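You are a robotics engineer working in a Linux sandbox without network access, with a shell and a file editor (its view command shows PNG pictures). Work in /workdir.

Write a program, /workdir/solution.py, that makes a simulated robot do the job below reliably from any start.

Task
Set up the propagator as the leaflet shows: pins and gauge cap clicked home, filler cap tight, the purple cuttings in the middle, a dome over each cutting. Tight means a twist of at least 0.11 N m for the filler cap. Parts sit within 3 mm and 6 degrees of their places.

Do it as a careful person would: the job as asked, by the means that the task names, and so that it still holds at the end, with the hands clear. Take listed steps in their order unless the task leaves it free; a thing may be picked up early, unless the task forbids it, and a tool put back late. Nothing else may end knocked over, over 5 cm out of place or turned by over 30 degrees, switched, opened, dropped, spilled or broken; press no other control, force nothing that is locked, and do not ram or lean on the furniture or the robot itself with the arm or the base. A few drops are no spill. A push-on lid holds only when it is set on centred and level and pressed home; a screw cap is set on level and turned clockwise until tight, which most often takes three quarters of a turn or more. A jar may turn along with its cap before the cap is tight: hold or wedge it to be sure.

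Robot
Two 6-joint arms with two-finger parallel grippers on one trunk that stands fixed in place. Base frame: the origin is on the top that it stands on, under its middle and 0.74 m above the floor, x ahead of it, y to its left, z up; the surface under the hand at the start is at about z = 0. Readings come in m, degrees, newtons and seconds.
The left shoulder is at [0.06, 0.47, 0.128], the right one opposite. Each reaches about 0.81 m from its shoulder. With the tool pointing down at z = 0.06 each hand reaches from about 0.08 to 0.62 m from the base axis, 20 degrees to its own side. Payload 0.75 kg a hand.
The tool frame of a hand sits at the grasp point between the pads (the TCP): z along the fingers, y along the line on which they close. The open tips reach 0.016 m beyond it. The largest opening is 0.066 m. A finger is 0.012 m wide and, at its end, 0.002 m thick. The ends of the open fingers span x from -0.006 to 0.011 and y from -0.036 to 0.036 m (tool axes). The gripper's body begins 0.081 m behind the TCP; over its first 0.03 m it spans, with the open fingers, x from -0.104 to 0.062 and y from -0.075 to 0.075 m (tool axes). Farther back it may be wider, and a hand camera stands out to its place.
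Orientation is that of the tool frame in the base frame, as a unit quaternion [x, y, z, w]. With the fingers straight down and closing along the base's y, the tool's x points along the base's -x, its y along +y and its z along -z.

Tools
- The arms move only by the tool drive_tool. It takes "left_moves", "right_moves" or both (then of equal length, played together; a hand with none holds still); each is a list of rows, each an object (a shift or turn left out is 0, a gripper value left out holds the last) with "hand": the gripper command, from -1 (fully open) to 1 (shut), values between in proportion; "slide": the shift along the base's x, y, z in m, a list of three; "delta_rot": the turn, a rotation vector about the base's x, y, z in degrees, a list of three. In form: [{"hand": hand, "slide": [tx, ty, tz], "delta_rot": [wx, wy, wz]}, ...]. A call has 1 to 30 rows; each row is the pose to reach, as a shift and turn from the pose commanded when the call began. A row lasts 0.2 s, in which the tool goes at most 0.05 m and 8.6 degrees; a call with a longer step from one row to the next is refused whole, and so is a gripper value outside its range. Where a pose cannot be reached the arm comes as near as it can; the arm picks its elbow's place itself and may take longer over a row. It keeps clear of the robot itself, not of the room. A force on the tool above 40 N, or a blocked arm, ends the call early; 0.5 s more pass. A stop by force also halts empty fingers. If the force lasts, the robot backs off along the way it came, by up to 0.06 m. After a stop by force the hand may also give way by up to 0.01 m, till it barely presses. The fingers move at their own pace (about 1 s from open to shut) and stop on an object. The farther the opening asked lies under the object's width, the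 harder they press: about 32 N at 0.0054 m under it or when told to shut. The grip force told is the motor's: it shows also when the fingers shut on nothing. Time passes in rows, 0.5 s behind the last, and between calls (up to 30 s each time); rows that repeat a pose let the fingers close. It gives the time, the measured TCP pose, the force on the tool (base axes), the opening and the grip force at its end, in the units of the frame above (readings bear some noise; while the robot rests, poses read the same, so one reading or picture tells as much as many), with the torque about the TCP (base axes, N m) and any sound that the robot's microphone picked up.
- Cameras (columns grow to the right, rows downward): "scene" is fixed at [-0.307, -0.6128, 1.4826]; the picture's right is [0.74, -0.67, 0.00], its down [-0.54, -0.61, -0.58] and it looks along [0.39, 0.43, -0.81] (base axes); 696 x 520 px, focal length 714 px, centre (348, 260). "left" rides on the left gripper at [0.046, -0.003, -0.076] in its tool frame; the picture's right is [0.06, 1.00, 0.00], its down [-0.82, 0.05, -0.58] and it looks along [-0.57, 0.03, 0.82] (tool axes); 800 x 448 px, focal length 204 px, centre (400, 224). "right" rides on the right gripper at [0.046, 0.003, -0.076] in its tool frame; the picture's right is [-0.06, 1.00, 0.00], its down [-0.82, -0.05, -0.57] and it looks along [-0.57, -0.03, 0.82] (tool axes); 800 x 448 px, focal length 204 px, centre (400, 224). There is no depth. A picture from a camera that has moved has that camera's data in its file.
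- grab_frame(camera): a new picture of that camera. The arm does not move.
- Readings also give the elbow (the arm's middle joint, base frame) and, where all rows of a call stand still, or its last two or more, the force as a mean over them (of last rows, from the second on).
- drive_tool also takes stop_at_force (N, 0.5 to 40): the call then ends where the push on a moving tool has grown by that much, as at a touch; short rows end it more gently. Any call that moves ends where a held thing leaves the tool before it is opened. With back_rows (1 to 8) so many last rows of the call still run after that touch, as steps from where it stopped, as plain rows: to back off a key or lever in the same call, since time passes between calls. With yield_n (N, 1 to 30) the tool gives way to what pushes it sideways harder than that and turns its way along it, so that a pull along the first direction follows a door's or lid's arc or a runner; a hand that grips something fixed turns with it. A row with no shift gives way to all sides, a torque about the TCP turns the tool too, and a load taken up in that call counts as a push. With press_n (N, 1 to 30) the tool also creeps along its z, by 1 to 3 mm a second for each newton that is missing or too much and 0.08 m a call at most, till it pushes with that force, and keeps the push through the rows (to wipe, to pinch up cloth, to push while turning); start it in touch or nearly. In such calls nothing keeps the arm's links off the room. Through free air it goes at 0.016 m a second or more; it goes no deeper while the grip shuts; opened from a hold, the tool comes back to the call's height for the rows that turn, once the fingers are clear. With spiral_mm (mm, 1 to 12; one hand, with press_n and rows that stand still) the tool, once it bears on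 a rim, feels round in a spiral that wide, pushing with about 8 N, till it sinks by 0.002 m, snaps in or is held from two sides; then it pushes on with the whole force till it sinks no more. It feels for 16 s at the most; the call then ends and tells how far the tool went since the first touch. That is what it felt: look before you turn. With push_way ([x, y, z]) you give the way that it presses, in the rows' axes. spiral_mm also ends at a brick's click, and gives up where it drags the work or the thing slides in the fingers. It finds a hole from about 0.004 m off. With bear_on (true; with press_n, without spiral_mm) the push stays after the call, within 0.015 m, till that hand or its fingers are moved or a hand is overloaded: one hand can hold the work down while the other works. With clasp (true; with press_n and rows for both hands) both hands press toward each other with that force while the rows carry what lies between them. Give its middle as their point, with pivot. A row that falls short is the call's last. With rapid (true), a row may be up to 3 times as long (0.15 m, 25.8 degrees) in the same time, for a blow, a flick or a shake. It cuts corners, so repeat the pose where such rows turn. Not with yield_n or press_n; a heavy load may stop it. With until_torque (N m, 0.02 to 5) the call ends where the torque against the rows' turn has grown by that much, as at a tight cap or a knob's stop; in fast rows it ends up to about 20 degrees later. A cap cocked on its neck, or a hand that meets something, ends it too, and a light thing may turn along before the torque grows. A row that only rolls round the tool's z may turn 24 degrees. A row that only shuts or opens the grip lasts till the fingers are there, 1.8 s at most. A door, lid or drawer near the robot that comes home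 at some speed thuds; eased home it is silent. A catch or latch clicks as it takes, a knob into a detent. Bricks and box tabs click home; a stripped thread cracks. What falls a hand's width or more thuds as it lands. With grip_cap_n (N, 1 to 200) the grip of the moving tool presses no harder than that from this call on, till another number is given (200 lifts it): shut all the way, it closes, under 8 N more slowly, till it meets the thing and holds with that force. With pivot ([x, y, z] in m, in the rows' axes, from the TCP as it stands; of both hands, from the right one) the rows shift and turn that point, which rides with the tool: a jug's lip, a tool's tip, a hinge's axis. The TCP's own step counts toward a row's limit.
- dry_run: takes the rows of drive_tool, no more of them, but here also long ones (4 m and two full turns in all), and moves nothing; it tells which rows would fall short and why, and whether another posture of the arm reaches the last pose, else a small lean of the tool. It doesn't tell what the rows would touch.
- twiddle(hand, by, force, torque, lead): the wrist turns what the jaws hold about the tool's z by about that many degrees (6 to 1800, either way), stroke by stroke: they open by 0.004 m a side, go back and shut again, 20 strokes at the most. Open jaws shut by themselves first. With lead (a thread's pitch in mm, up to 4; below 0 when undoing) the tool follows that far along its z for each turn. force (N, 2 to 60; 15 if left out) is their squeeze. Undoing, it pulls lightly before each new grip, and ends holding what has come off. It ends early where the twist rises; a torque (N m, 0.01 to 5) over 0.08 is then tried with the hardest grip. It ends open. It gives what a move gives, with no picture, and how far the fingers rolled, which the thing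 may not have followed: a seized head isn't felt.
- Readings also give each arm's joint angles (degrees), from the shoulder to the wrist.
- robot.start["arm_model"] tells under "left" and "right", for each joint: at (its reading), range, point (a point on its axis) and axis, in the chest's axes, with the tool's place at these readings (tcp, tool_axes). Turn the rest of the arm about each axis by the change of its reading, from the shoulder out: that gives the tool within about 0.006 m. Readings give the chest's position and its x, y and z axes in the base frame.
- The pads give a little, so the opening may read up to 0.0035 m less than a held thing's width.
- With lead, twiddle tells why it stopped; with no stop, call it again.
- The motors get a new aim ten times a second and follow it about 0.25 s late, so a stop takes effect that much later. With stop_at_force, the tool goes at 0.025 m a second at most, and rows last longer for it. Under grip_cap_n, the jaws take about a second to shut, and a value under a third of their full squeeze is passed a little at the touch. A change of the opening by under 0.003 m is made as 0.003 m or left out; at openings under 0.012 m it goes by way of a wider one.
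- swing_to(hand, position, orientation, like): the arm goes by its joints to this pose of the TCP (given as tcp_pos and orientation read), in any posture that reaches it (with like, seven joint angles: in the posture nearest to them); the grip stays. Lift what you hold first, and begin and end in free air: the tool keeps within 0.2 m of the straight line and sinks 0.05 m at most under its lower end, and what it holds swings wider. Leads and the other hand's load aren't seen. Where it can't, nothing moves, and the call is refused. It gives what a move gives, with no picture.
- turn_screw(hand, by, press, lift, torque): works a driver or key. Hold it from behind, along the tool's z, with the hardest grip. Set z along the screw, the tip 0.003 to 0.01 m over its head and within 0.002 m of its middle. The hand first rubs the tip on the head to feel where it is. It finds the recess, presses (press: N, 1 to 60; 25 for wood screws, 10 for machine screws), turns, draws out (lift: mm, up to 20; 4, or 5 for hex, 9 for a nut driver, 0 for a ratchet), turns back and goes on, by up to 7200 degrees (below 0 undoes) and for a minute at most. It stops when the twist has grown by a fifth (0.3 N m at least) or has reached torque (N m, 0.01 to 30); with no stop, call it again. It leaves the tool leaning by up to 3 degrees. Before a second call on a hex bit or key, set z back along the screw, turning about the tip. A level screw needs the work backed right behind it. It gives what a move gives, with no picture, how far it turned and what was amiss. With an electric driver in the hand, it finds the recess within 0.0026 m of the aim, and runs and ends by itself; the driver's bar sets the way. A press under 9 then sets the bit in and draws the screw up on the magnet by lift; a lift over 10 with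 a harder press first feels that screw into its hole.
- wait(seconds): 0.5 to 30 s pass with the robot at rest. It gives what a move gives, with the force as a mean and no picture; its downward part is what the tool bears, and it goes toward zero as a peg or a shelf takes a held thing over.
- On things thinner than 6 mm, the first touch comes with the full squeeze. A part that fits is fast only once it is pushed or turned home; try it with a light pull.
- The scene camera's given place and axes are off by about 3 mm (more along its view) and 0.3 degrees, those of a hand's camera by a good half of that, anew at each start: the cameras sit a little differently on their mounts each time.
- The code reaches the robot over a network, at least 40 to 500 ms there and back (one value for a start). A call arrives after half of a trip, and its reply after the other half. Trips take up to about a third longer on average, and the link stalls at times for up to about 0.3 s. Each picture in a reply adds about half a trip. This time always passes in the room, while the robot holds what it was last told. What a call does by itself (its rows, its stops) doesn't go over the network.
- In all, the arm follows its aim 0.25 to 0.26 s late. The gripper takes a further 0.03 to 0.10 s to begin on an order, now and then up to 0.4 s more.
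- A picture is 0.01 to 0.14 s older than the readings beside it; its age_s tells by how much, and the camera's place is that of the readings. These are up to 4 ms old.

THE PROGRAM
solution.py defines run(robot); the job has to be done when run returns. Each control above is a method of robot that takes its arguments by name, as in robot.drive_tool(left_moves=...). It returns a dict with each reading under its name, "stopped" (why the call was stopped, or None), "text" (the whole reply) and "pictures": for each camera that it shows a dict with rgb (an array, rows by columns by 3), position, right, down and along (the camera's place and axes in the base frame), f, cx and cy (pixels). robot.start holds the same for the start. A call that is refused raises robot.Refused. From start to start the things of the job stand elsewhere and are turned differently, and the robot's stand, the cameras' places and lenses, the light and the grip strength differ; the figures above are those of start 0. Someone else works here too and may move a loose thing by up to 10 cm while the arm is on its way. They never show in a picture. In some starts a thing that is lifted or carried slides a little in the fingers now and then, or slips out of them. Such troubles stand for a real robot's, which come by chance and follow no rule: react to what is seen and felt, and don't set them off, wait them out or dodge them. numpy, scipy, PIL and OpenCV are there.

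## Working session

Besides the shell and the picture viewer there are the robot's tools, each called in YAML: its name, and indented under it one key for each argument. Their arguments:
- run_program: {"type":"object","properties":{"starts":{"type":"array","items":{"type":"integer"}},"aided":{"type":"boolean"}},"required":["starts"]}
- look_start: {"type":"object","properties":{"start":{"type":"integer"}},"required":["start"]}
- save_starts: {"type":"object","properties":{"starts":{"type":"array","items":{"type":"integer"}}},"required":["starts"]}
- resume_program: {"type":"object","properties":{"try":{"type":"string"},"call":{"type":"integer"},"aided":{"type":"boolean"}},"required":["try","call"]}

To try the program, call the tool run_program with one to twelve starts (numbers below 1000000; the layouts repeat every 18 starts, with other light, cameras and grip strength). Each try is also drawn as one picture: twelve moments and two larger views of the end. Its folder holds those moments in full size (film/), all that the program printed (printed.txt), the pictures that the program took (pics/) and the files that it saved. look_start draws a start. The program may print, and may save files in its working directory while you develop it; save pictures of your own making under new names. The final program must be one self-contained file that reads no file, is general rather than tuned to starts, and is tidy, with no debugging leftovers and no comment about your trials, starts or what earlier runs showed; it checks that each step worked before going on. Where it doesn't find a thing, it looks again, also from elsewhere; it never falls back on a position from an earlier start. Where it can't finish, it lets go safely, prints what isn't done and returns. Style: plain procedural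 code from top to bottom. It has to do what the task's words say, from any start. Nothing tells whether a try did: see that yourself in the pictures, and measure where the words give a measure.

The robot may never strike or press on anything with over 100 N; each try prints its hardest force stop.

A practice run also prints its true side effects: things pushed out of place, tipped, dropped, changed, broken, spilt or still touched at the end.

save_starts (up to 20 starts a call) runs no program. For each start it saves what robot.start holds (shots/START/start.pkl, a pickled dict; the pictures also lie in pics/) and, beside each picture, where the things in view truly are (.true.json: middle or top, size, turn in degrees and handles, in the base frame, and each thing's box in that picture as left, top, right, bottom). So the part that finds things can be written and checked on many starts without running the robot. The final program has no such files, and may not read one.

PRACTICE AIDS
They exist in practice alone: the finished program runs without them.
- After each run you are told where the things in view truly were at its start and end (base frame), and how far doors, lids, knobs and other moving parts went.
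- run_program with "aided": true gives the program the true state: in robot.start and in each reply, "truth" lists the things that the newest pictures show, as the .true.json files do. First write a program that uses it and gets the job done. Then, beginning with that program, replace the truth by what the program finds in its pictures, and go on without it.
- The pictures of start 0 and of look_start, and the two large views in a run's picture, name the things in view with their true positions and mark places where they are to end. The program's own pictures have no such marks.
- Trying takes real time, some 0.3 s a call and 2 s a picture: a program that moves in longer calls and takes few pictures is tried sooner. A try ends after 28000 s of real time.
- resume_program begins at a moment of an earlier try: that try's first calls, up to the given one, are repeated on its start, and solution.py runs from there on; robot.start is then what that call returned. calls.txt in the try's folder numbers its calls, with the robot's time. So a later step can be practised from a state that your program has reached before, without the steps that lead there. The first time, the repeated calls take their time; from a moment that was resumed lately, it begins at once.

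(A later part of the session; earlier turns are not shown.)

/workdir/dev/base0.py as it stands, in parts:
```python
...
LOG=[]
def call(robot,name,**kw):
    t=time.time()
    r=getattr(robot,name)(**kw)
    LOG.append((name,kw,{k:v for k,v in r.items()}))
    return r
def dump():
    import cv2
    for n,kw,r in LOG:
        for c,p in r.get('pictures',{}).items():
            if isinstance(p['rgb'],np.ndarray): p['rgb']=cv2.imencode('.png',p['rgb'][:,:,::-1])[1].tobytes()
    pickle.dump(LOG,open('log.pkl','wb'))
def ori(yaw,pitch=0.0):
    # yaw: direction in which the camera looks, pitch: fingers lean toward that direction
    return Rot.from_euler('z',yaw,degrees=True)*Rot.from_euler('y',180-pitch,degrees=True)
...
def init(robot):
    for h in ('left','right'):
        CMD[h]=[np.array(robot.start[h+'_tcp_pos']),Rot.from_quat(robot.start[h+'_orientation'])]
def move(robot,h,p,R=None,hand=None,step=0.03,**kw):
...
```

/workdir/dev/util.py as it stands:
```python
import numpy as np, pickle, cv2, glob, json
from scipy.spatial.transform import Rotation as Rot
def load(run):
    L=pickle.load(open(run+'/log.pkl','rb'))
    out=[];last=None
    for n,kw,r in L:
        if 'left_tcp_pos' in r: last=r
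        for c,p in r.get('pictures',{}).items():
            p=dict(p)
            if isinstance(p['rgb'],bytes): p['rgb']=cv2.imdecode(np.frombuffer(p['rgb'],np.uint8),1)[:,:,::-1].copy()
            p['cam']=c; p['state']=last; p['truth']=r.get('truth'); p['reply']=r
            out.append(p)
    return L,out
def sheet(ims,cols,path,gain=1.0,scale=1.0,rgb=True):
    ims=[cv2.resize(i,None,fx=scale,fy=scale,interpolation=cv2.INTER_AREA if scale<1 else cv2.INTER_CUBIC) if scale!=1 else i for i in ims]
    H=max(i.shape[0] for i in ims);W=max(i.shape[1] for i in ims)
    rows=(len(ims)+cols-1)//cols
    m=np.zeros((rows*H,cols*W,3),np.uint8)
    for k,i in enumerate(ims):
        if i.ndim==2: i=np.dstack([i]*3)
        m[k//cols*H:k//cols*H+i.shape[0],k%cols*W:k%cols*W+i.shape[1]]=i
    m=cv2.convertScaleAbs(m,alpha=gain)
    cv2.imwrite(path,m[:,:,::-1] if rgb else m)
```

View /workdir/v/a.png

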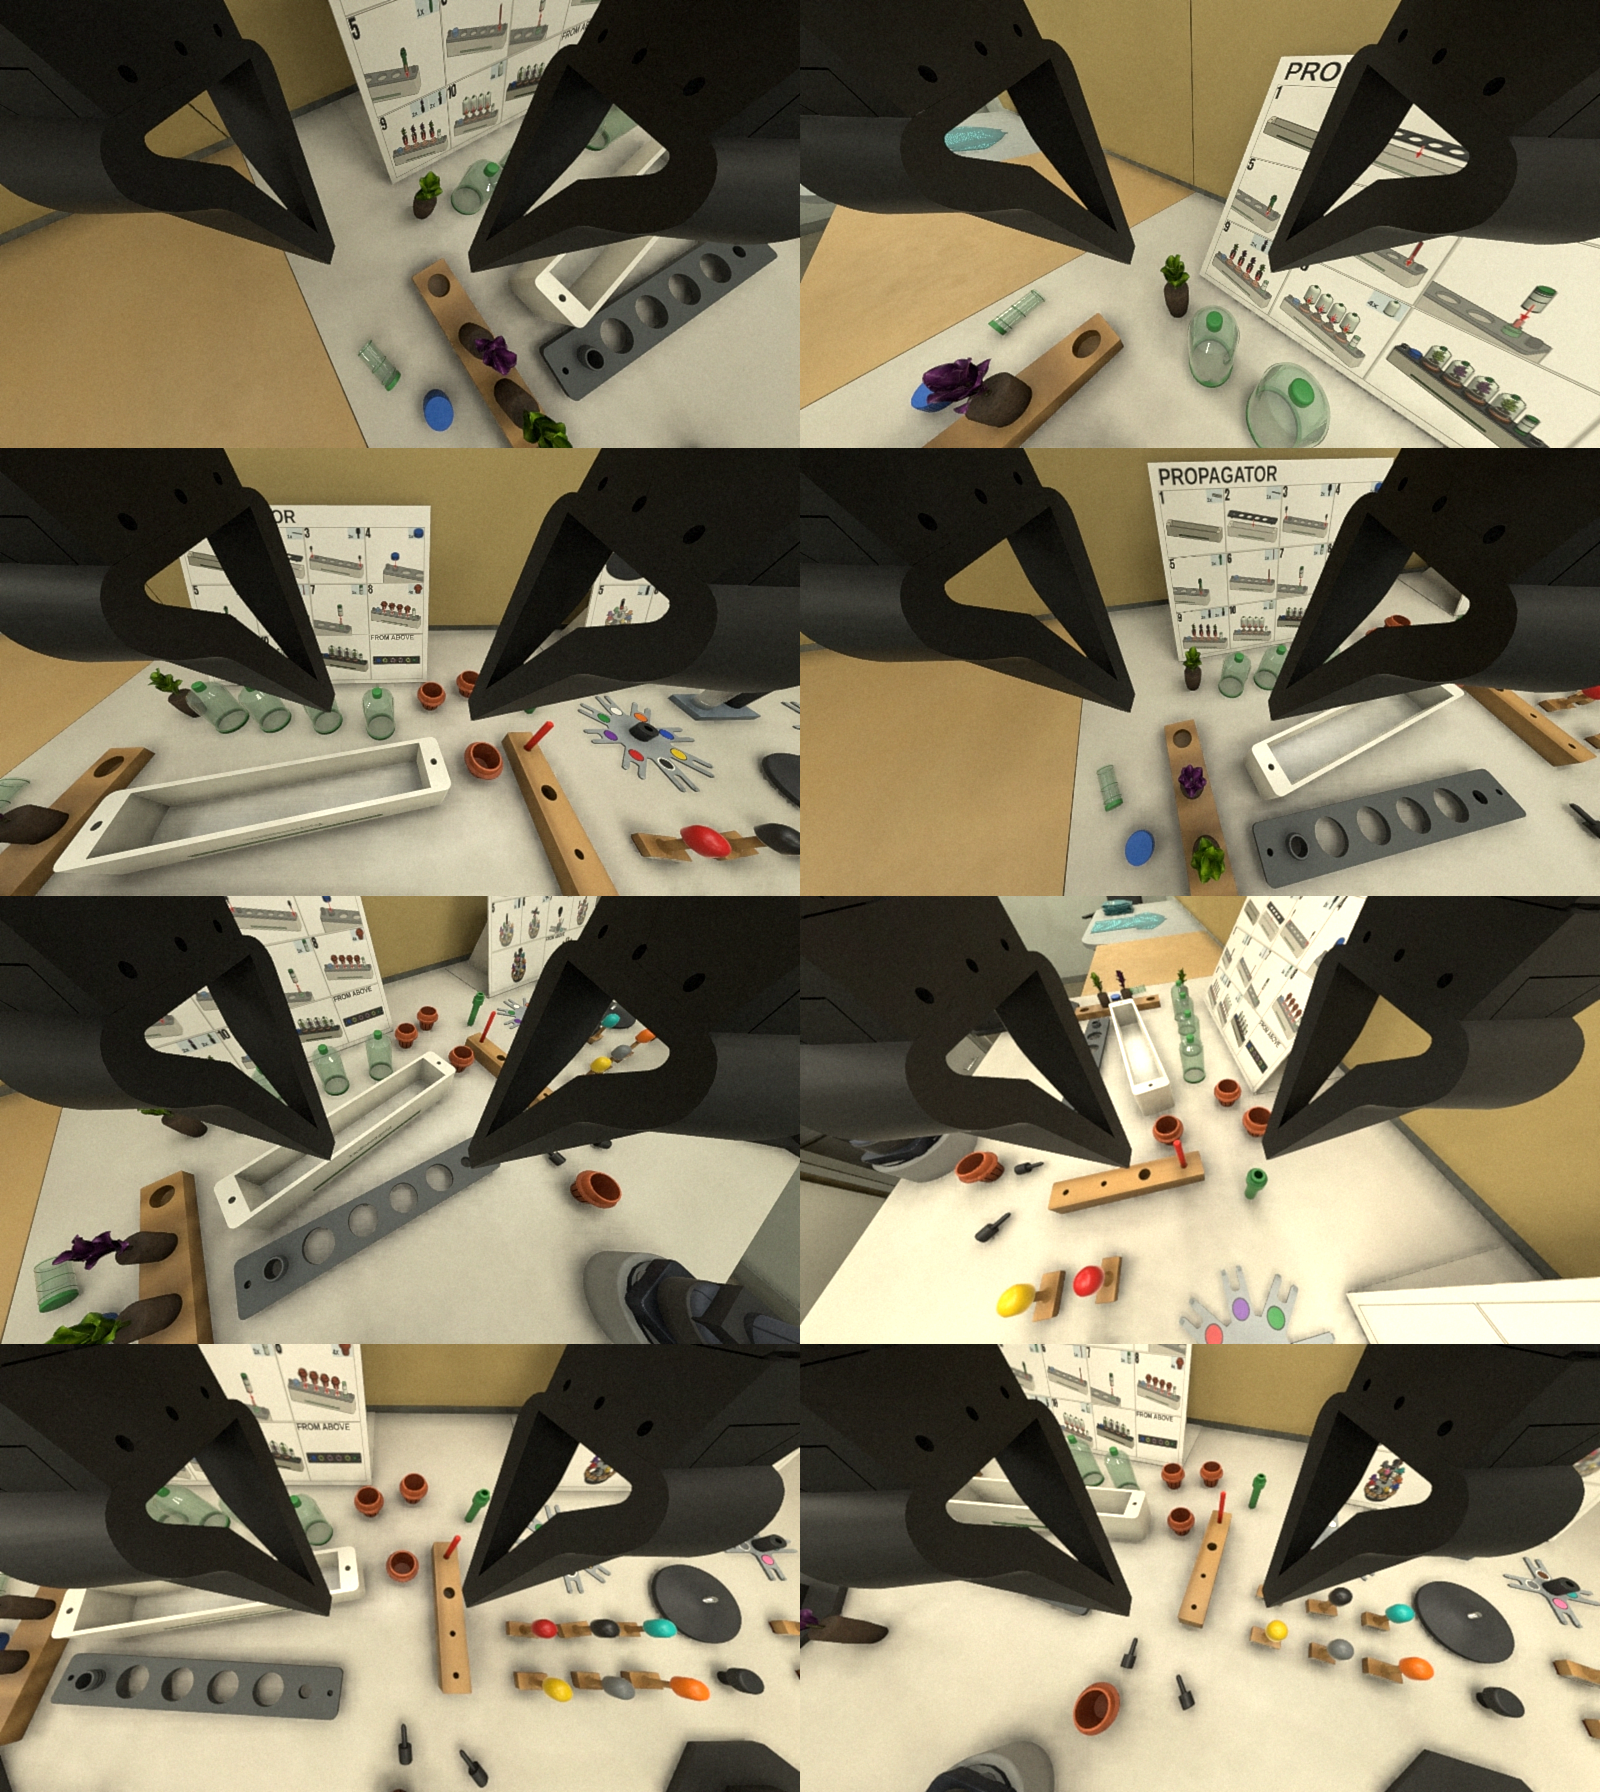

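```bash
cd /workdir/dev; cat > kin0.py <<'EOF'
from util import *
L,P=load('../runs/003_start0')
st=[r for n,k,r in L if n=='start'][0]
def fk(m,q):
    R=np.eye(3);t=np.zeros(3)
    for a,p,ax,qq in zip(m['at'],m['point'],m['axis'],q):
        ax=np.array(ax);p=np.array(p)
        if not ax.any(): continue
        Rj=Rot.from_rotvec(ax/np.linalg.norm(ax)*np.radians(qq-a)).as_matrix()
        t=t+R@(p-Rj@p);R=R@Rj
    return R@np.array(m['tcp'])+t+[0,0,.128],R@np.array(m['tool_axes']).T
for p in P[4::4]:
    h=p['cam']
    if h=='scene': continue
    s=p['state']
    x,R=fk(st['arm_model'][h],s[h+'_joint angles'])
    Rt=Rot.from_quat(s[h+'_orientation']).as_matrix()
    Rc=np.array([p['right'],p['down'],p['along']]).T
    print(h,((x-s[h+'_tcp_pos'])*1e3).round(1),Rot.from_matrix(R@Rt.T).as_rotvec(degrees=True).round(2),(Rt.T@(p['position']-np.array(s[h+'_tcp_pos']))*1e3).round(1),Rot.from_matrix(Rt.T@Rc).as_rotvec(degrees=True).round(2))
for h in ('left','right'):
    m=st['arm_model'][h]
    # zero configuration
    R=np.eye(3);t=np.zeros(3)
    for a,p,ax in zip(m['at'],m['point'],m['axis']):
        ax=np.array(ax);p=np.array(p)
        if not ax.any(): continue
        print(h,(R@p+t).round(4),(R@ax).round(4))
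        Rj=Rot.from_rotvec(ax/np.linalg.norm(ax)*np.radians(-a)).as_matrix()
        t=t+R@(p-Rj@p);R=R@Rj
    print((R@np.array(m['tcp'])+t).round(4),(R@np.array(m['tool_axes']).T).round(3))
EOF
python3 kin0.py
```

```text
left [-0.1  0.1 -0.2] [0.04 0.03 0.06] [ 46.4  -4.  -75.9] [-28.16 -26.48  83.68]
left [0.2 0.2 0.3] [-0.01 -0.07  0.02] [ 46.7  -3.9 -75.8] [-28.08 -26.49  83.66]
left [ 0.   0.  -0.2] [0.02 0.04 0.01] [ 46.3  -3.9 -75.9] [-27.97 -26.44  83.69]
left [ 0.3  0.1 -0.1] [0.07 0.08 0.1 ] [ 46.7  -3.9 -75.5] [-28.15 -26.37  83.66]
left [-0.   0.  -0.1] [-0.03 -0.05  0.02] [ 46.6  -3.9 -75.5] [-28.1  -26.45  83.6 ]
left [-0.2 -0.2  0.6] [-0.02 -0.1  -0.06] [ 46.6  -4.  -76.2] [-28.08 -26.37  83.75]
left [-0.2 -0.3 -0.5] [-0.01  0.02 -0.01] [ 46.3  -3.8 -75.7] [-28.1  -26.43  83.61]
left [-0.2  0.3  0.3] [ 0.01 -0.06 -0.02] [ 46.1  -3.4 -75.7] [-28.18 -26.55  83.65]
right [ 0.3  0.  -0.3] [ 0.06 -0.07 -0.15] [ 46.    2.3 -76.5] [-26.87 -28.58  90.25]
right [-0.1 -0.1  0.4] [ 0.01  0.04 -0.03] [ 46.1   2.8 -76.8] [-26.92 -28.57  90.18]
right [-0.2  0.2  0.2] [ 0.08  0.06 -0.03] [ 46.5   2.3 -76.7] [-26.98 -28.63  90.3 ]
right [-0.   0.2  0. ] [-0.04 -0.04  0.08] [ 46.4   2.6 -76.8] [-26.88 -28.52  90.21]
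left [ 0.06   0.47  -0.048] [ 0.  0. -1.]
left [0.06 0.47 0.  ] [-0.  1.  0.]
left [0.1195 0.47   0.3   ] [-0.  1. -0.]
left [0.1196 0.47   0.5   ] [-0.  0. -1.]
left [0.1196 0.47   0.6   ] [-0.  1.  0.]
left [0.1196 0.47   0.7047] [-1.e-04 -0.e+00 -1.e+00]
[0.1195 0.4699 0.7997] [[ 1.     0.001 -0.001]
 [-0.001  1.     0.   ]
 [ 0.001 -0.     1.   ]]
right [ 0.06  -0.47  -0.048] [0. 0. 1.]
right [ 0.06 -0.47  0.  ] [0. 1. 0.]
right [ 0.1196 -0.47    0.3   ] [0. 1. 0.]
right [ 0.1196 -0.4699  0.5   ] [1.e-04 1.e-04 1.e+00]
right [ 0.1196 -0.47    0.6   ] [ 0.e+00  1.e+00 -1.e-04]
right [ 0.1196 -0.4699  0.7048] [1.e-04 0.e+00 1.e+00]
[ 0.1195 -0.4699  0.7998] [[ 1.    -0.001 -0.001]
 [ 0.001  1.     0.   ]
 [ 0.001 -0.     1.   ]]
```

```bash
cd /workdir/dev; cat > sfm.py <<'EOF'
from util import *
import sys
from scipy.optimize import least_squares
from scipy.sparse import lil_matrix, coo_matrix
run=sys.argv[1]
L,P=load(run)
P=[p for p in P if p['cam']!='scene']
masks={}
for h in ('left','right'):
    g=np.array([cv2.cvtColor(p['rgb'],cv2.COLOR_RGB2GRAY) for p in P if p['cam']==h])
    m=(np.percentile(g,70,axis=0)<60).astype(np.uint8)
    masks[h]=1-cv2.dilate(m,np.ones((13,13),np.uint8))
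def Rc(p):
    u,s,vt=np.linalg.svd(np.array([p['right'],p['down'],p['along']]).T); return u@vt
sift=cv2.SIFT_create(contrastThreshold=0.02,enable_precise_upscale=True)
# features on two plane-rectified views (table plane and leaflet plane)
planes=[(np.array([0.3,0.1,0.02]),np.array([1.,0,0]),np.array([0,1.,0]),(0.42,0.62)),
        (np.array([0.63,0.0,0.1]),np.array([0.42,0,0.907]),np.array([0,1.,0]),(0.2,0.7))]
S=1100.
for p in P:
    R=Rc(p);K=np.array([[p['f'],0,p['cx']-.5],[0,p['f'],p['cy']-.5],[0,0,1]])
    g=cv2.cvtColor(p['rgb'],cv2.COLOR_RGB2GRAY); g=cv2.convertScaleAbs(g,alpha=170/np.percentile(g,80))
    pts=[];des=[];pl=[];xy=[]
    for k,(o,a,b,(la,lb)) in enumerate(planes):
        o2=o-a*la-b*lb
        H=K@R.T@np.column_stack([a/S,b/S,o2-p['position']])
        sz=(int(2*la*S),int(2*lb*S))
        w=cv2.warpPerspective(g,H,sz,flags=cv2.INTER_CUBIC|cv2.WARP_INVERSE_MAP)
        m=cv2.warpPerspective(masks[p['cam']],H,sz,flags=cv2.INTER_NEAREST|cv2.WARP_INVERSE_MAP)
        u,v=np.meshgrid(np.arange(sz[0]),np.arange(sz[1]));z=H[2,0]*u+H[2,1]*v+H[2,2]
        m[(z<0.03)|(z>0.45)]=0; m=cv2.erode(m,np.ones((9,9),np.uint8))
        kp,d=sift.detectAndCompute(w,m)
        if d is None: continue
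        q=np.array([list(x.pt)+[1] for x in kp]);r=q@H.T
        ok=np.array([x.size<16 for x in kp])
        pts.append((r[:,:2]/r[:,2:]+.5)[ok]);des.append(d[ok]);pl.append(np.full(ok.sum(),k));xy.append(q[ok,:2]/S)
    p['pt']=np.vstack(pts);p['des']=np.vstack(des);p['pl']=np.concatenate(pl);p['xy']=np.vstack(xy)
par={}
def find(a):
    while par.setdefault(a,a)!=a: a=par[a]
    return a
for i in range(len(P)):
  for j in range(i):
    a,b=P[i],P[j]
    d=(a['des']**2).sum(1)[:,None]+(b['des']**2).sum(1)[None]-2*a['des']@b['des'].T
    d[(a['pl'][:,None]!=b['pl'][None])|(np.abs(a['xy'][:,None]-b['xy'][None]).max(2)>0.06)]=1e9
    k=np.argsort(d,1)[:,:2];ii=np.arange(len(d))
    ok=(d[ii,k[:,0]]<0.45*d[ii,k[:,1]])&(d[ii,k[:,0]]<200**2)&(d.argmin(0)[k[:,0]]==ii)
    if ok.sum()<15: continue
    ia,ib=ii[ok],k[ok,0]
    E,inl=cv2.findEssentialMat((a['pt'][ia]-[400,224])/a['f'],(b['pt'][ib]-[400,224])/b['f'],np.eye(3),cv2.RANSAC,0.999,0.6/203)
    if inl is None or inl.sum()<14: continue
    for x,y in zip(ia[inl[:,0]>0],ib[inl[:,0]>0]): par[find((i,x))]=find((j,y))
tr={}
for k in list(par): tr.setdefault(find(k),[]).append(k)
tr=[t for t in tr.values() if len(t)>=3 and len({i for i,_ in t})==len(t)]
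print(len(tr),'tracks')
R0=np.array([Rc(p) for p in P]);C0=np.array([p['position'] for p in P]);f=P[0]['f']
ci=np.array([i for t in tr for i,_ in t]);pi=np.array([k for k,t in enumerate(tr) for _ in t]);uv=np.array([P[i]['pt'][x] for t in tr for i,x in t])
X=np.array([np.mean([planes[P[i]['pl'][x]][0]+planes[P[i]['pl'][x]][1]*(P[i]['xy'][x][0]-planes[P[i]['pl'][x]][3][0])+planes[P[i]['pl'][x]][2]*(P[i]['xy'][x][1]-planes[P[i]['pl'][x]][3][1]) for i,x in t],0) for t in tr])
R=R0.copy();C=C0.copy();n=len(P)
from scipy.sparse.linalg import spsolve
import scipy.sparse as sp
def skew(v):
    z=np.zeros(len(v));return np.stack([np.stack([z,-v[:,2],v[:,1]],1),np.stack([v[:,2],z,-v[:,0]],1),np.stack([-v[:,1],v[:,0],z],1)],1)
for it in range(40):
    d=X[pi]-C[ci];c=np.einsum('nji,nj->ni',R[ci],d);c[:,2]=np.maximum(c[:,2],0.02)
    r=c[:,:2]/c[:,2:]*f+[400,224]-uv
    Jp=np.zeros((len(c),2,3));Jp[:,0,0]=Jp[:,1,1]=f/c[:,2];Jp[:,:,2]=-f*c[:,:2]/c[:,2:]**2
    JX=Jp@R[ci].transpose(0,2,1);Jr=JX@skew(d)
    sc=max(0.4,8*0.8**it);e=np.linalg.norm(r,axis=1);w=1/np.sqrt(1+(e/sc)**2)/0.4
    rows=np.repeat(np.arange(2*len(c)).reshape(-1,2,1),9,2)
    cols=np.repeat(np.concatenate([6*ci[:,None]+np.arange(6),6*n+3*pi[:,None]+np.arange(3)],1)[:,None],2,1)
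    J=coo_matrix(((np.concatenate([Jr,-JX,JX],2)*w[:,None,None]).ravel(),(rows.ravel(),cols.ravel())),shape=(2*len(c),6*n+3*len(X))).tocsr()
    pw=np.concatenate([np.tile([1/0.2]*3+[1/0.03]*3,n),np.full(3*len(X),10.)])**2
    pr=np.concatenate([np.hstack([Rot.from_matrix(R@R0.transpose(0,2,1)).as_rotvec(),C-C0]).ravel(),np.zeros(3*len(X))])
    dx=spsolve((J.T@J+sp.diags(pw)).tocsc(),-(J.T@(r*w[:,None]).ravel())-pw*pr)
    R=Rot.from_rotvec(dx[:6*n].reshape(-1,6)[:,:3]).as_matrix()@R;C=C+dx[:6*n].reshape(-1,6)[:,3:];X=X+dx[6*n:].reshape(-1,3)
print('median err',np.median(e),'inl',(e<1).mean())
cnt=np.bincount(ci[e<1],minlength=n);print(cnt)
pickle.dump(dict(R=R,C=C,R0=R0,C0=C0,X=X,cnt=cnt,ci=ci,pi=pi,uv=uv,e=e,cam=[p['cam'] for p in P],state=[p['state'] for p in P]),open(run+'/sfm.pkl','wb'))
EOF
time python3 sfm.py ../runs/003_start0 & python3 sfm.py ../runs/003_start3; wait
```

```text
1811 tracks
median err 0.19638907171032027 inl 0.8723885418910188
[ 17 205 115 272 192 318 338 301 282 206 113 102 140 117 224 371 300 261
 160 248 390  76 330 240  77 239 183 120 206 130 150 218 132 113  76  93
   0  23  48 176  57  17  64  94  22 115 163 183  84]
2536 tracks
median err 0.1779913702010733 inl 0.8789204419070216
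[255 540  57 277 132 406 300 455 411 413 147 148 249 345 273 551 514 470
 339 405 484  57 494 179 100 349 268 295 290 196 359 297 275 103  98 141
   7   9  36 192  92   5  63 141  32 123 192 180 110]
real	7m12.480s
user	6m43.006s
sys	0m26.983s
```

```bash
cd /workdir/dev; cat > kin.py <<'EOF'
import numpy as np
from scipy.spatial.transform import Rotation as Rot
PT=np.array([[0,0,0],[0,0,0],[.05955,0,.3],[.05955,0,.5],[.05955,0,.6],[.05955,0,.7]])
AX=np.array([[0,0,1.],[0,1,0],[0,1,0],[0,0,1],[0,1,0],[0,0,1]])
SG={'left':np.array([-1,1,1,-1,1,-1]),'right':np.ones(6)}
SH={'left':np.array([.06,.47,.128]),'right':np.array([.06,-.47,.128])}
def fk(h,q,full=False):
    R=np.eye(3);t=SH[h].copy();ps=[];ax=[];Rs=[];ts=[]
    for p,a,x in zip(PT,AX,q):
        ps.append(R@p+t);ax.append(R@a)
        Rj=Rot.from_rotvec(a*x).as_matrix();t=t+R@(p-Rj@p);R=R@Rj;Rs.append(R);ts.append(t)
    x=R@np.array([.05955,0,.7997])+t
    return (x,R,np.array(ps),np.array(ax),Rs,ts) if full else (x,R)
def qof(h,s):
    return np.radians(np.array(s[h+'_joint angles'])[[0,1,3,4,5,6]])*SG[h]
def jac(h,q):
    x,R,ps,ax,_,_=fk(h,q,True)
    return np.vstack([np.cross(ax,x-ps).T,ax.T])
def qfine(h,s):
    q=qof(h,s);q0=q.copy()
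    x,R=fk(h,q);J=jac(h,q)
    r=np.concatenate([(s[h+'_tcp_pos']-x)/1e-4,(Rot.from_quat(s[h+'_orientation'])*Rot.from_matrix(R).inv()).as_rotvec()/1e-3,np.zeros(6)])
    A=np.vstack([J[:3]/1e-4,J[3:]/1e-3,np.eye(6)/8e-4])
    return q+np.linalg.lstsq(A,r,rcond=None)[0]
COM=[(0,[0,0,0]),(0.79,[.02,0,.19]),(0.32,[.05955,0,.405]),(0.41,[.05955,0,.55]),(0.115,[.05955,0,.65]),(0.65,[.045,0,.705])]
def grav(h,q):
    x,R,ps,ax,Rs,ts=fk(h,q,True);tau=np.zeros(6)
    for k,(m,c) in enumerate(COM):
        c=Rs[k]@np.array(c)+ts[k]
        for j in range(k+1): tau[j]+=ax[j]@np.cross(c-ps[j],[0,0,-9.81*m])
    return tau
EOF
cat > fit1.py <<'EOF'
from kin import *
import pickle,sys
from scipy.optimize import least_squares
np.set_printoptions(suppress=True,linewidth=200,precision=2)
D=pickle.load(open(sys.argv[1]+'/sfm.pkl','rb'))
idx=[i for i in range(2,len(D['cam'])) if D['cnt'][i]>55]
Q={i:qfine(D['cam'][i],D['state'][i]) for i in range(len(D['cam']))}
G={i:grav(D['cam'][i],Q[i]) for i in Q}
Tc={}
for h in ('left','right'):
    ii=[i for i in idx if D['cam'][i]==h]
    F=[fk(h,Q[i]) for i in ii]
    Tc[h]=(np.mean([R.T@(D['C0'][i]-x) for i,(x,R) in zip(ii,F)],0),Rot.from_matrix([R.T@D['R0'][i] for i,(x,R) in zip(ii,F)]).mean().as_matrix())
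def model(x,i):
    h=D['cam'][i];a=x[7:25] if h=='left' else x[25:43]
    q=Q[i]+a[:6]+a[6:12]*G[i]
    p,R=fk(h,q)
    return p+R@(Tc[h][0]+a[12:15]),R@Rot.from_rotvec(a[15:18]).as_matrix()@Tc[h][1],q
def res(x,raw=False):
    S=Rot.from_rotvec(x[:3]).as_matrix();out=[]
    for i in idx:
        c,R,q=model(x,i)
        out.append(np.r_[(S@D['C'][i]*(1+x[6])+x[3:6]-c)*1e3,Rot.from_matrix(S@D['R'][i]@R.T).as_rotvec(degrees=True)])
    out=np.array(out)
    if raw: return out
    pr=np.r_[np.full(6,.05),np.full(6,.05),np.full(3,.002),np.full(3,.003)]
    return np.r_[(out/[1,1,1,.2,.2,.2]).ravel(),x[7:25]/pr,x[25:43]/pr]
x=least_squares(res,np.zeros(43),x_scale=0.01).x
print('sim',x[:7]*1e3)
for a in (x[7:25],x[25:43]): print('off',np.degrees(a[:6]),'comp',np.degrees(a[6:12]),'cam',a[12:15]*1e3,np.degrees(a[15:]))
r=res(x,True);print(r.std(0))
for k,i in enumerate(idx):
    h=D['cam'][i];c,R,q=model(x,i);_,_,ps,ax,_,_=fk(h,q,True)
    J=np.vstack([np.cross(ax,c-ps).T,ax.T])
    dq=np.degrees(np.linalg.solve(J,np.r_[r[k,:3]/1e3,np.radians(r[k,3:])]))
    prev=[j for j in range(i) if D['cam'][j]==h][-1]
    if k%2==0: print(h[0],i,r[k],'dq',dq,'mv',np.sign(Q[i]-Q[prev]).astype(int),'g',G[i][1:])
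EOF
python3 fit1.py ../runs/003_start0;  python3 fit1.py ../runs/003_start3 | head -4
```

```text
sim [-5.86  3.65 -4.67 -3.64 -2.47  5.32  2.52]
off [-0.09 -0.6  -0.48 -0.68 -0.2   0.18] comp [ 0.    0.01  0.1  -0.12 -0.17 -0.09] cam [-0.71  1.07  0.58] [-0.08  0.17 -0.01]
off [-0.62 -0.76  0.06  1.05  0.97  1.01] comp [ 0.    0.03  0.05  0.04 -0.4  -0.08] cam [ 1.3  -0.66 -1.27] [ 0.04 -0.12  0.01]
[0.55 0.37 0.44 0.05 0.1  0.06]
l 2 [ 2.61 -0.04  1.47  0.07  0.48 -0.17] dq [-0.05  0.67 -1.09  0.09  0.91  0.06] mv [ 1  1  1 -1 -1  1] g [ 5.47  3.55  0.   -0.01 -0.  ]
l 4 [ 0.22  0.38  0.36 -0.04  0.11 -0.03] dq [ 0.06  0.08 -0.16 -0.03  0.19  0.09] mv [ 1 -1  1 -1 -1 -1] g [ 5.9   3.54  0.   -0.03 -0.  ]
l 6 [-0.31 -0.2  -0.22  0.01  0.    0.05] dq [-0.05 -0.03  0.08  0.02 -0.01 -0.12] mv [-1 -1  1  1 -1 -1] g [ 5.42  3.68 -0.29  0.1   0.  ]
l 8 [-0.31 -0.02 -0.22 -0.02 -0.07  0.05] dq [-0.03 -0.11  0.2   0.03 -0.16 -0.09] mv [-1  1 -1  1  1 -1] g [ 6.79  3.65 -0.12  0.09  0.  ]
l 10 [-0.13 -0.08 -0.3   0.02 -0.03 -0.03] dq [-0.03 -0.04  0.14  0.03 -0.09  0.02] mv [-1  1 -1  1  1 -1] g [ 7.67  3.71  0.08  0.24 -0.  ]
l 12 [ 0.01  0.51 -0.19 -0.03 -0.04 -0.01] dq [ 0.02 -0.15  0.29  0.02 -0.18  0.03] mv [-1 -1  1  1 -1 -1] g [ 7.4   3.72 -0.08  0.16  0.  ]
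l 14 [-0.43 -0.05 -0.48 -0.   -0.05  0.01] dq [-0.06 -0.06  0.16  0.03 -0.16 -0.04] mv [ 1 -1  1 -1 -1 -1] g [ 5.58  3.51  0.03 -0.03  0.  ]
l 16 [ 0.12 -0.23  0.15  0.01  0.    0.11] dq [-0.    0.04 -0.08  0.    0.05 -0.11] mv [ 1 -1 -1 -1  1  1] g [ 5.58  3.6  -0.06  0.03  0.  ]
l 18 [-0.11  0.18 -0.86 -0.01 -0.04  0.01] dq [ 0.01 -0.03  0.19  0.02 -0.2  -0.  ] mv [-1  1  1  1 -1  1] g [ 4.4   3.56  0.01  0.01 -0.  ]
l 20 [ 0.06  0.3   0.14 -0.09  0.04  0.01] dq [ 0.11  0.01 -0.04 -0.1   0.05  0.08] mv [ 1 -1 -1 -1  1  1] g [ 3.2   3.67  0.02  0.09 -0.  ]
l 22 [-1.15 -0.55 -0.05  0.1  -0.1   0.02] dq [-0.18 -0.21  0.23  0.07 -0.08 -0.21] mv [-1  1 -1  1  1 -1] g [ 3.94  3.51 -0.02 -0.08 -0.  ]
l 24 [ 0.49 -0.49  0.82  0.03  0.08 -0.03] dq [ 0.02  0.16 -0.26 -0.05  0.18  0.05] mv [-1 -1  1  1 -1  1] g [ 1.84  3.83  0.04  0.25 -0.  ]
l 26 [ 0.07  0.8  -0.18 -0.04 -0.06 -0.12] dq [ 0.07 -0.16  0.17 -0.03 -0.08  0.2 ] mv [-1  1 -1  1 -1  1] g [ 3.01  3.91 -0.04  0.32 -0.  ]
l 28 [-0.16  0.16  0.06  0.01  0.01 -0.05] dq [-0.01 -0.03  0.02 -0.    0.02  0.04] mv [ 1  1  1 -1 -1 -1] g [ 4.46  3.55  0.01 -0.02  0.  ]
l 30 [ 0.23  0.52  0.06 -0.   -0.03 -0.03] dq [ 0.04 -0.09  0.11  0.03 -0.04  0.06] mv [-1 -1  1  1  1 -1] g [ 6.1   3.54 -0.15 -0.03  0.  ]
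l 32 [-0.31  0.06 -0.2  -0.05  0.03  0.03] dq [-0.02 -0.42  0.88 -0.01 -0.49  0.03] mv [-1  1 -1  1  1 -1] g [ 8.48  3.35  0.02 -0.01  0.  ]
r 34 [-0.48 -0.08  0.04  0.07 -0.09 -0.02] dq [ 0.01 -0.15  0.19  0.02 -0.17  0.02] mv [-1  1  1  1 -1  1] g [ 6.47  3.63 -0.1   0.06  0.  ]
r 39 [ 0.26 -0.48  0.15  0.02 -0.01  0.03] dq [-0.05 -0.08  0.1  -0.01 -0.03 -0.1 ] mv [-1  1 -1  1  1  1] g [ 7.75  3.38 -0.08 -0.05  0.  ]
r 42 [ 1.05 -0.15  0.79  0.1   0.16  0.  ] dq [-0.15  0.19 -0.38  0.17  0.27 -0.09] mv [-1  1 -1  1  1  1] g [ 5.76  3.52 -0.05 -0.05  0.  ]
r 45 [-0.03 -0.21  0.16 -0.01  0.03 -0.  ] dq [-0.02 -0.03  0.01  0.02  0.04 -0.01] mv [-1 -1  1  1 -1  1] g [ 4.69  3.6   0.03  0.02 -0.  ]
r 47 [-0.19  0.48 -0.17 -0.09 -0.07 -0.08] dq [ 0.07  0.1  -0.13 -0.09  0.08  0.14] mv [ 1 -1  1 -1 -1  1] g [ 6.46  3.5   0.03 -0.01 -0.  ]
sim [  5.12   6.68  15.93   4.42   1.     7.99 -11.24]
off [ 0.77 -0.2   0.25 -1.08  0.61 -0.9 ] comp [ 0.    0.01 -0.17 -0.23  0.14  0.12] cam [ 0.27  0.78 -1.73] [ 0.17  0.07 -0.01]
off [-0.09 -0.5   0.12  1.   -1.92 -3.14] comp [-0.    0.01  0.1   0.02 -0.46  0.07] cam [-0.58 -1.26  1.27] [-0.    0.06 -0.  ]
[0.43 0.47 0.49 0.06 0.1  0.08]
```

```bash
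cd /workdir
cat dev/base0.py dev/kin.py > solution.py; cat >> solution.py <<'EOF'
import builtins
def print(*a): pass
def run(robot):
    init(robot)
    LOG.append(('start',{},dict(robot.start)))
    rng=np.random.default_rng(1)
    move(robot,'right',[0.3,-0.45,0.28])
    for h,p,R in (('left',[0.33,0.25,0.2],ori(-30,0)),('left',[0.33,0.0,0.17],ori(-60,10)),('left',[0.25,0.45,0.2],ori(0,0)),('right',[0.33,-0.1,0.18],ori(50,0))):
        move(robot,h,p,R)
        r=call(robot,'swing_to',hand=h,position=p,orientation=list(map(float,R.as_quat())))
        r=call(robot,'wait',seconds=2)
        q0=qfine(h,r)
        for i in range(5):
            x,Rm=fk(h,q0); q0=q0+np.linalg.solve(jac(h,q0),np.r_[p-x,(R*Rot.from_matrix(Rm).inv()).as_rotvec()])
        q=q0.copy()
        for i in range(50):
            s=rng.choice([0.2,0.6,1.5])
            q=np.clip(q+np.radians(rng.normal(0,s,6)*[1,1,1,2,2,2]),q0-np.radians([2.5,2.5,2.5,5,5,5]),q0+np.radians([2.5,2.5,2.5,5,5,5]))
            x,Rm=fk(h,q)
            move(robot,h,x,Rot.from_matrix(Rm),step=0.01)
            LOG.append(('qcmd',dict(h=h,q=q.copy()),{}))
            if i%10==9: call(robot,'wait',seconds=3)
    dump()
EOF
```

```text
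(no output)
```

run_program:
  starts: [0,3]

```text
start 0: the program ran to its end; ended at 365 s after 233 calls; force stops 0; side effects: none; picture: runs/004_start0/film.png
truly, at the start (base frame, m): propagator trough middle [0.347, 0.169, 0.03], turned -81.0 degrees; propagator deck middle [0.232, 0.192, 0.013], turned -93.0 degrees; wick pot middle [0.104, -0.061, 0.02], turned 175.0 degrees; green cutting middle [0.261, 0.43, 0.055], turned 91.0 degrees; plant dome middle [0.473, 0.252, 0.046], turned 100.0 degrees; wick pot middle [0.529, -0.087, 0.02], turned -14.0 degrees; purple cutting middle [0.093, 0.285, 0.05], turned 18.0 degrees; plant dome middle [0.473, 0.324, 0.046], turned 101.0 degrees; wick pot middle [0.389, -0.066, 0.02], turned 69.0 degrees; purple cutting middle [0.327, 0.431, 0.055], turned -109.0 degrees; plant dome middle [0.468, 0.164, 0.046], turned 0.0 degrees; wick pot middle [0.502, -0.012, 0.02], turned 94.0 degrees; green cutting middle [0.491, 0.393, 0.05], turned -45.0 degrees; plant dome middle [0.457, 0.074, 0.046], turned -59.0 degrees; gauge tube middle [0.483, -0.184, 0.036], turned 71.0 degrees; gauge float middle [0.403, -0.132, 0.048], turned 90.0 degrees
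truly, at the end (base frame, m): propagator trough middle [0.347, 0.169, 0.03], turned -81.0 degrees; propagator deck middle [0.232, 0.192, 0.013], turned -93.0 degrees; wick pot middle [0.104, -0.061, 0.02], turned 175.0 degrees; green cutting middle [0.261, 0.43, 0.055], turned 91.0 degrees; plant dome middle [0.473, 0.252, 0.046], turned 100.0 degrees; wick pot middle [0.529, -0.087, 0.02], turned -14.0 degrees; purple cutting middle [0.093, 0.285, 0.05], turned 18.0 degrees; plant dome middle [0.473, 0.324, 0.046], turned 101.0 degrees; wick pot middle [0.389, -0.066, 0.02], turned 69.0 degrees; purple cutting middle [0.327, 0.431, 0.055], turned -109.0 degrees; plant dome middle [0.468, 0.164, 0.046], turned 0.0 degrees; wick pot middle [0.502, -0.012, 0.02], turned 94.0 degrees; green cutting middle [0.491, 0.393, 0.05], turned -45.0 degrees; plant dome middle [0.457, 0.074, 0.046], turned -59.0 degrees; gauge tube middle [0.483, -0.184, 0.036], turned 71.0 degrees; gauge float middle [0.403, -0.132, 0.048], turned 90.0 degrees

start 3: the program ran to its end; ended at 359 s after 233 calls; force stops 0; side effects: none; picture: runs/004_start3/film.png
truly, at the start (base frame, m): propagator trough middle [0.329, 0.196, 0.03], turned -87.0 degrees; propagator deck middle [0.207, 0.195, 0.013], turned -92.0 degrees; wick pot middle [0.431, 0.107, 0.02], turned -37.0 degrees; green cutting middle [0.321, 0.443, 0.055], turned 87.0 degrees; plant dome middle [0.418, 0.329, 0.046], turned -70.0 degrees; wick pot middle [0.164, -0.04, 0.02], turned -133.0 degrees; purple cutting middle [0.183, 0.446, 0.05], turned 136.0 degrees; plant dome middle [0.447, 0.213, 0.046], turned -177.0 degrees; wick pot middle [0.457, -0.203, 0.02], turned 40.0 degrees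; purple cutting middle [0.387, 0.44, 0.055], turned -113.0 degrees; plant dome middle [0.527, -0.117, 0.046], turned -99.0 degrees; wick pot middle [0.332, -0.051, 0.02], turned -32.0 degrees; green cutting middle [0.453, 0.437, 0.055], turned -33.0 degrees; plant dome middle [0.476, -0.018, 0.046], turned -96.0 degrees; gauge tube middle [0.379, -0.202, 0.036], turned 8.0 degrees; gauge float middle [0.403, -0.132, 0.048], turned 90.0 degrees
truly, at the end (base frame, m): propagator trough middle [0.329, 0.196, 0.03], turned -87.0 degrees; propagator deck middle [0.207, 0.195, 0.013], turned -92.0 degrees; wick pot middle [0.431, 0.107, 0.02], turned -37.0 degrees; green cutting middle [0.321, 0.443, 0.055], turned 87.0 degrees; plant dome middle [0.418, 0.329, 0.046], turned -70.0 degrees; wick pot middle [0.164, -0.04, 0.02], turned -133.0 degrees; purple cutting middle [0.183, 0.446, 0.05], turned 136.0 degrees; plant dome middle [0.447, 0.213, 0.046], turned -177.0 degrees; wick pot middle [0.457, -0.203, 0.02], turned 40.0 degrees; purple cutting middle [0.387, 0.44, 0.055], turned -113.0 degrees; plant dome middle [0.527, -0.117, 0.046], turned -99.0 degrees; wick pot middle [0.332, -0.051, 0.02], turned -32.0 degrees; green cutting middle [0.453, 0.437, 0.055], turned -33.0 degrees; plant dome middle [0.476, -0.018, 0.046], turned -96.0 degrees; gauge tube middle [0.379, -0.202, 0.036], turned 8.0 degrees; gauge float middle [0.403, -0.132, 0.048], turned 90.0 degrees
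```

```bash
cd /workdir/dev; cat > plot.py <<'EOF'
import numpy as np, cv2
COL=[(200,60,0),(0,0,220),(0,150,0),(180,0,180),(0,140,220),(120,120,0),(0,0,0)]
def panel(series,title='',w=330,h=260,line=False,xr=None,yr=None):
    im=np.full((h,w,3),255,np.uint8)
    X=np.concatenate([np.asarray(s[0],float) for s in series]);Y=np.concatenate([np.asarray(s[1],float) for s in series])
    x0,x1=xr or (X.min(),X.max()+1e-9);y0,y1=yr or (Y.min(),Y.max()+1e-9)
    f=lambda x,y:(int(45+(x-x0)/(x1-x0)*(w-55)),int(h-20-(y-y0)/(y1-y0)*(h-40)))
    for t in np.linspace(0,1,5):
        y=y0+t*(y1-y0);x=x0+t*(x1-x0)
        cv2.line(im,f(x0,y),f(x1,y),(225,225,225));cv2.line(im,f(x,y0),f(x,y1),(225,225,225))
        cv2.putText(im,'%.3g'%y,(0,f(x0,y)[1]+4),0,.35,(0,0,0));cv2.putText(im,'%.3g'%x,(f(x,y0)[0]-14,h-5),0,.35,(0,0,0))
    if y0<0<y1: cv2.line(im,f(x0,0),f(x1,0),(150,150,150))
    for k,s in enumerate(series):
        p=[f(a,b) for a,b in zip(s[0],s[1])]
        for i,q in enumerate(p):
            cv2.circle(im,q,2,COL[k%7],-1)
            if line and i: cv2.line(im,p[i-1],q,COL[k%7])
    cv2.putText(im,title,(50,12),0,.42,(0,0,0))
    return im
def grid(ps,cols,path):
    while len(ps)%cols: ps.append(ps[0]*0+255)
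    cv2.imwrite(path,np.vstack([np.hstack(ps[i:i+cols]) for i in range(0,len(ps),cols)]))
EOF
cat > fr.py <<'EOF'
from util import *; from kin import *; from plot import *
np.set_printoptions(suppress=True,linewidth=200,precision=2)
ps=[]
for run in ('../runs/004_start0','../runs/004_start3'):
  L=pickle.load(open(run+'/log.pkl','rb'))
  segs=[];last=None;W=[]
  for n,kw,r in L:
    if n=='swing_to': segs.append([]);h=kw['hand'];print(r['text'].split('\n')[-1],np.array(r[h+'_tcp_pos'])-kw['position'])
    if n=='qcmd':
        q=qfine(h,last);tau=jac(h,q).T@np.r_[last[h+'_wrist_force'],last[h+'_torque']]
        segs[-1].append((kw['q'],q,tau,q-qfine(h,prev),grav(h,q)))
    elif segs:
        if n=='wait' and segs[-1]: W.append(np.degrees(qfine(h,r)-qfine(h,last)))
        prev=last;last=r
  print('creep',np.abs(W).mean(0))
  segs=[np.array(s) for s in segs]
  print([s[:,4].mean(0) for s in segs])
  ps+=[panel([(np.degrees(s[:,3,j]),np.degrees(s[:,0,j]-s[:,1,j])) for s in segs],f'j{j} cmd-q vs dq') for j in range(6)]
  ps+=[panel([(np.degrees(s[:,0,j]-s[:,1,j]),s[:,2,j]) for s in segs],f'j{j} tau vs cmd-q') for j in range(6)]
grid(ps,6,'../v/a.png')
EOF
python3 fr.py
```

```text
chest axes: [[1.0, 0.0, 0.0], [0.0, 1.0, 0.0], [0.0, 0.0, 1.0]] [-0.  0.  0.]
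chest axes: [[1.0, 0.0, 0.0], [0.0, 1.0, 0.0], [0.0, 0.0, 1.0]] [-0.    0.   -0.01]
chest axes: [[1.0, 0.0, 0.0], [0.0, 1.0, 0.0], [0.0, 0.0, 1.0]] [ 0. -0. -0.]
chest axes: [[1.0, 0.0, 0.0], [0.0, 1.0, 0.0], [0.0, 0.0, 1.0]] [ 0. -0. -0.]
creep [0.05 0.06 0.13 0.07 0.07 0.05]
[array([ 0.  ,  4.57,  3.68, -0.04,  0.12,  0.  ]), array([ 0.  ,  7.82,  3.78, -0.03,  0.2 ,  0.  ]), array([ 0.  ,  1.44,  3.73,  0.02,  0.14, -0.01]), array([0.  , 6.75, 3.67, 0.  , 0.1 , 0.  ])]
chest axes: [[1.0, 0.0, 0.0], [0.0, 1.0, 0.0], [0.0, 0.0, 1.0]] [-0.  0. -0.]
chest axes: [[1.0, 0.0, 0.0], [0.0, 1.0, 0.0], [0.0, 0.0, 1.0]] [-0.    0.   -0.01]
chest axes: [[1.0, 0.0, 0.0], [0.0, 1.0, 0.0], [0.0, 0.0, 1.0]] [ 0. -0. -0.]
chest axes: [[1.0, 0.0, 0.0], [0.0, 1.0, 0.0], [0.0, 0.0, 1.0]] [ 0. -0. -0.]
creep [0.06 0.05 0.11 0.04 0.06 0.04]
[array([ 0.  ,  4.57,  3.68, -0.04,  0.12,  0.  ]), array([ 0.  ,  7.82,  3.78, -0.03,  0.2 ,  0.  ]), array([ 0.  ,  1.44,  3.73,  0.01,  0.14, -0.01]), array([0.  , 6.77, 3.67, 0.  , 0.1 , 0.  ])]
```

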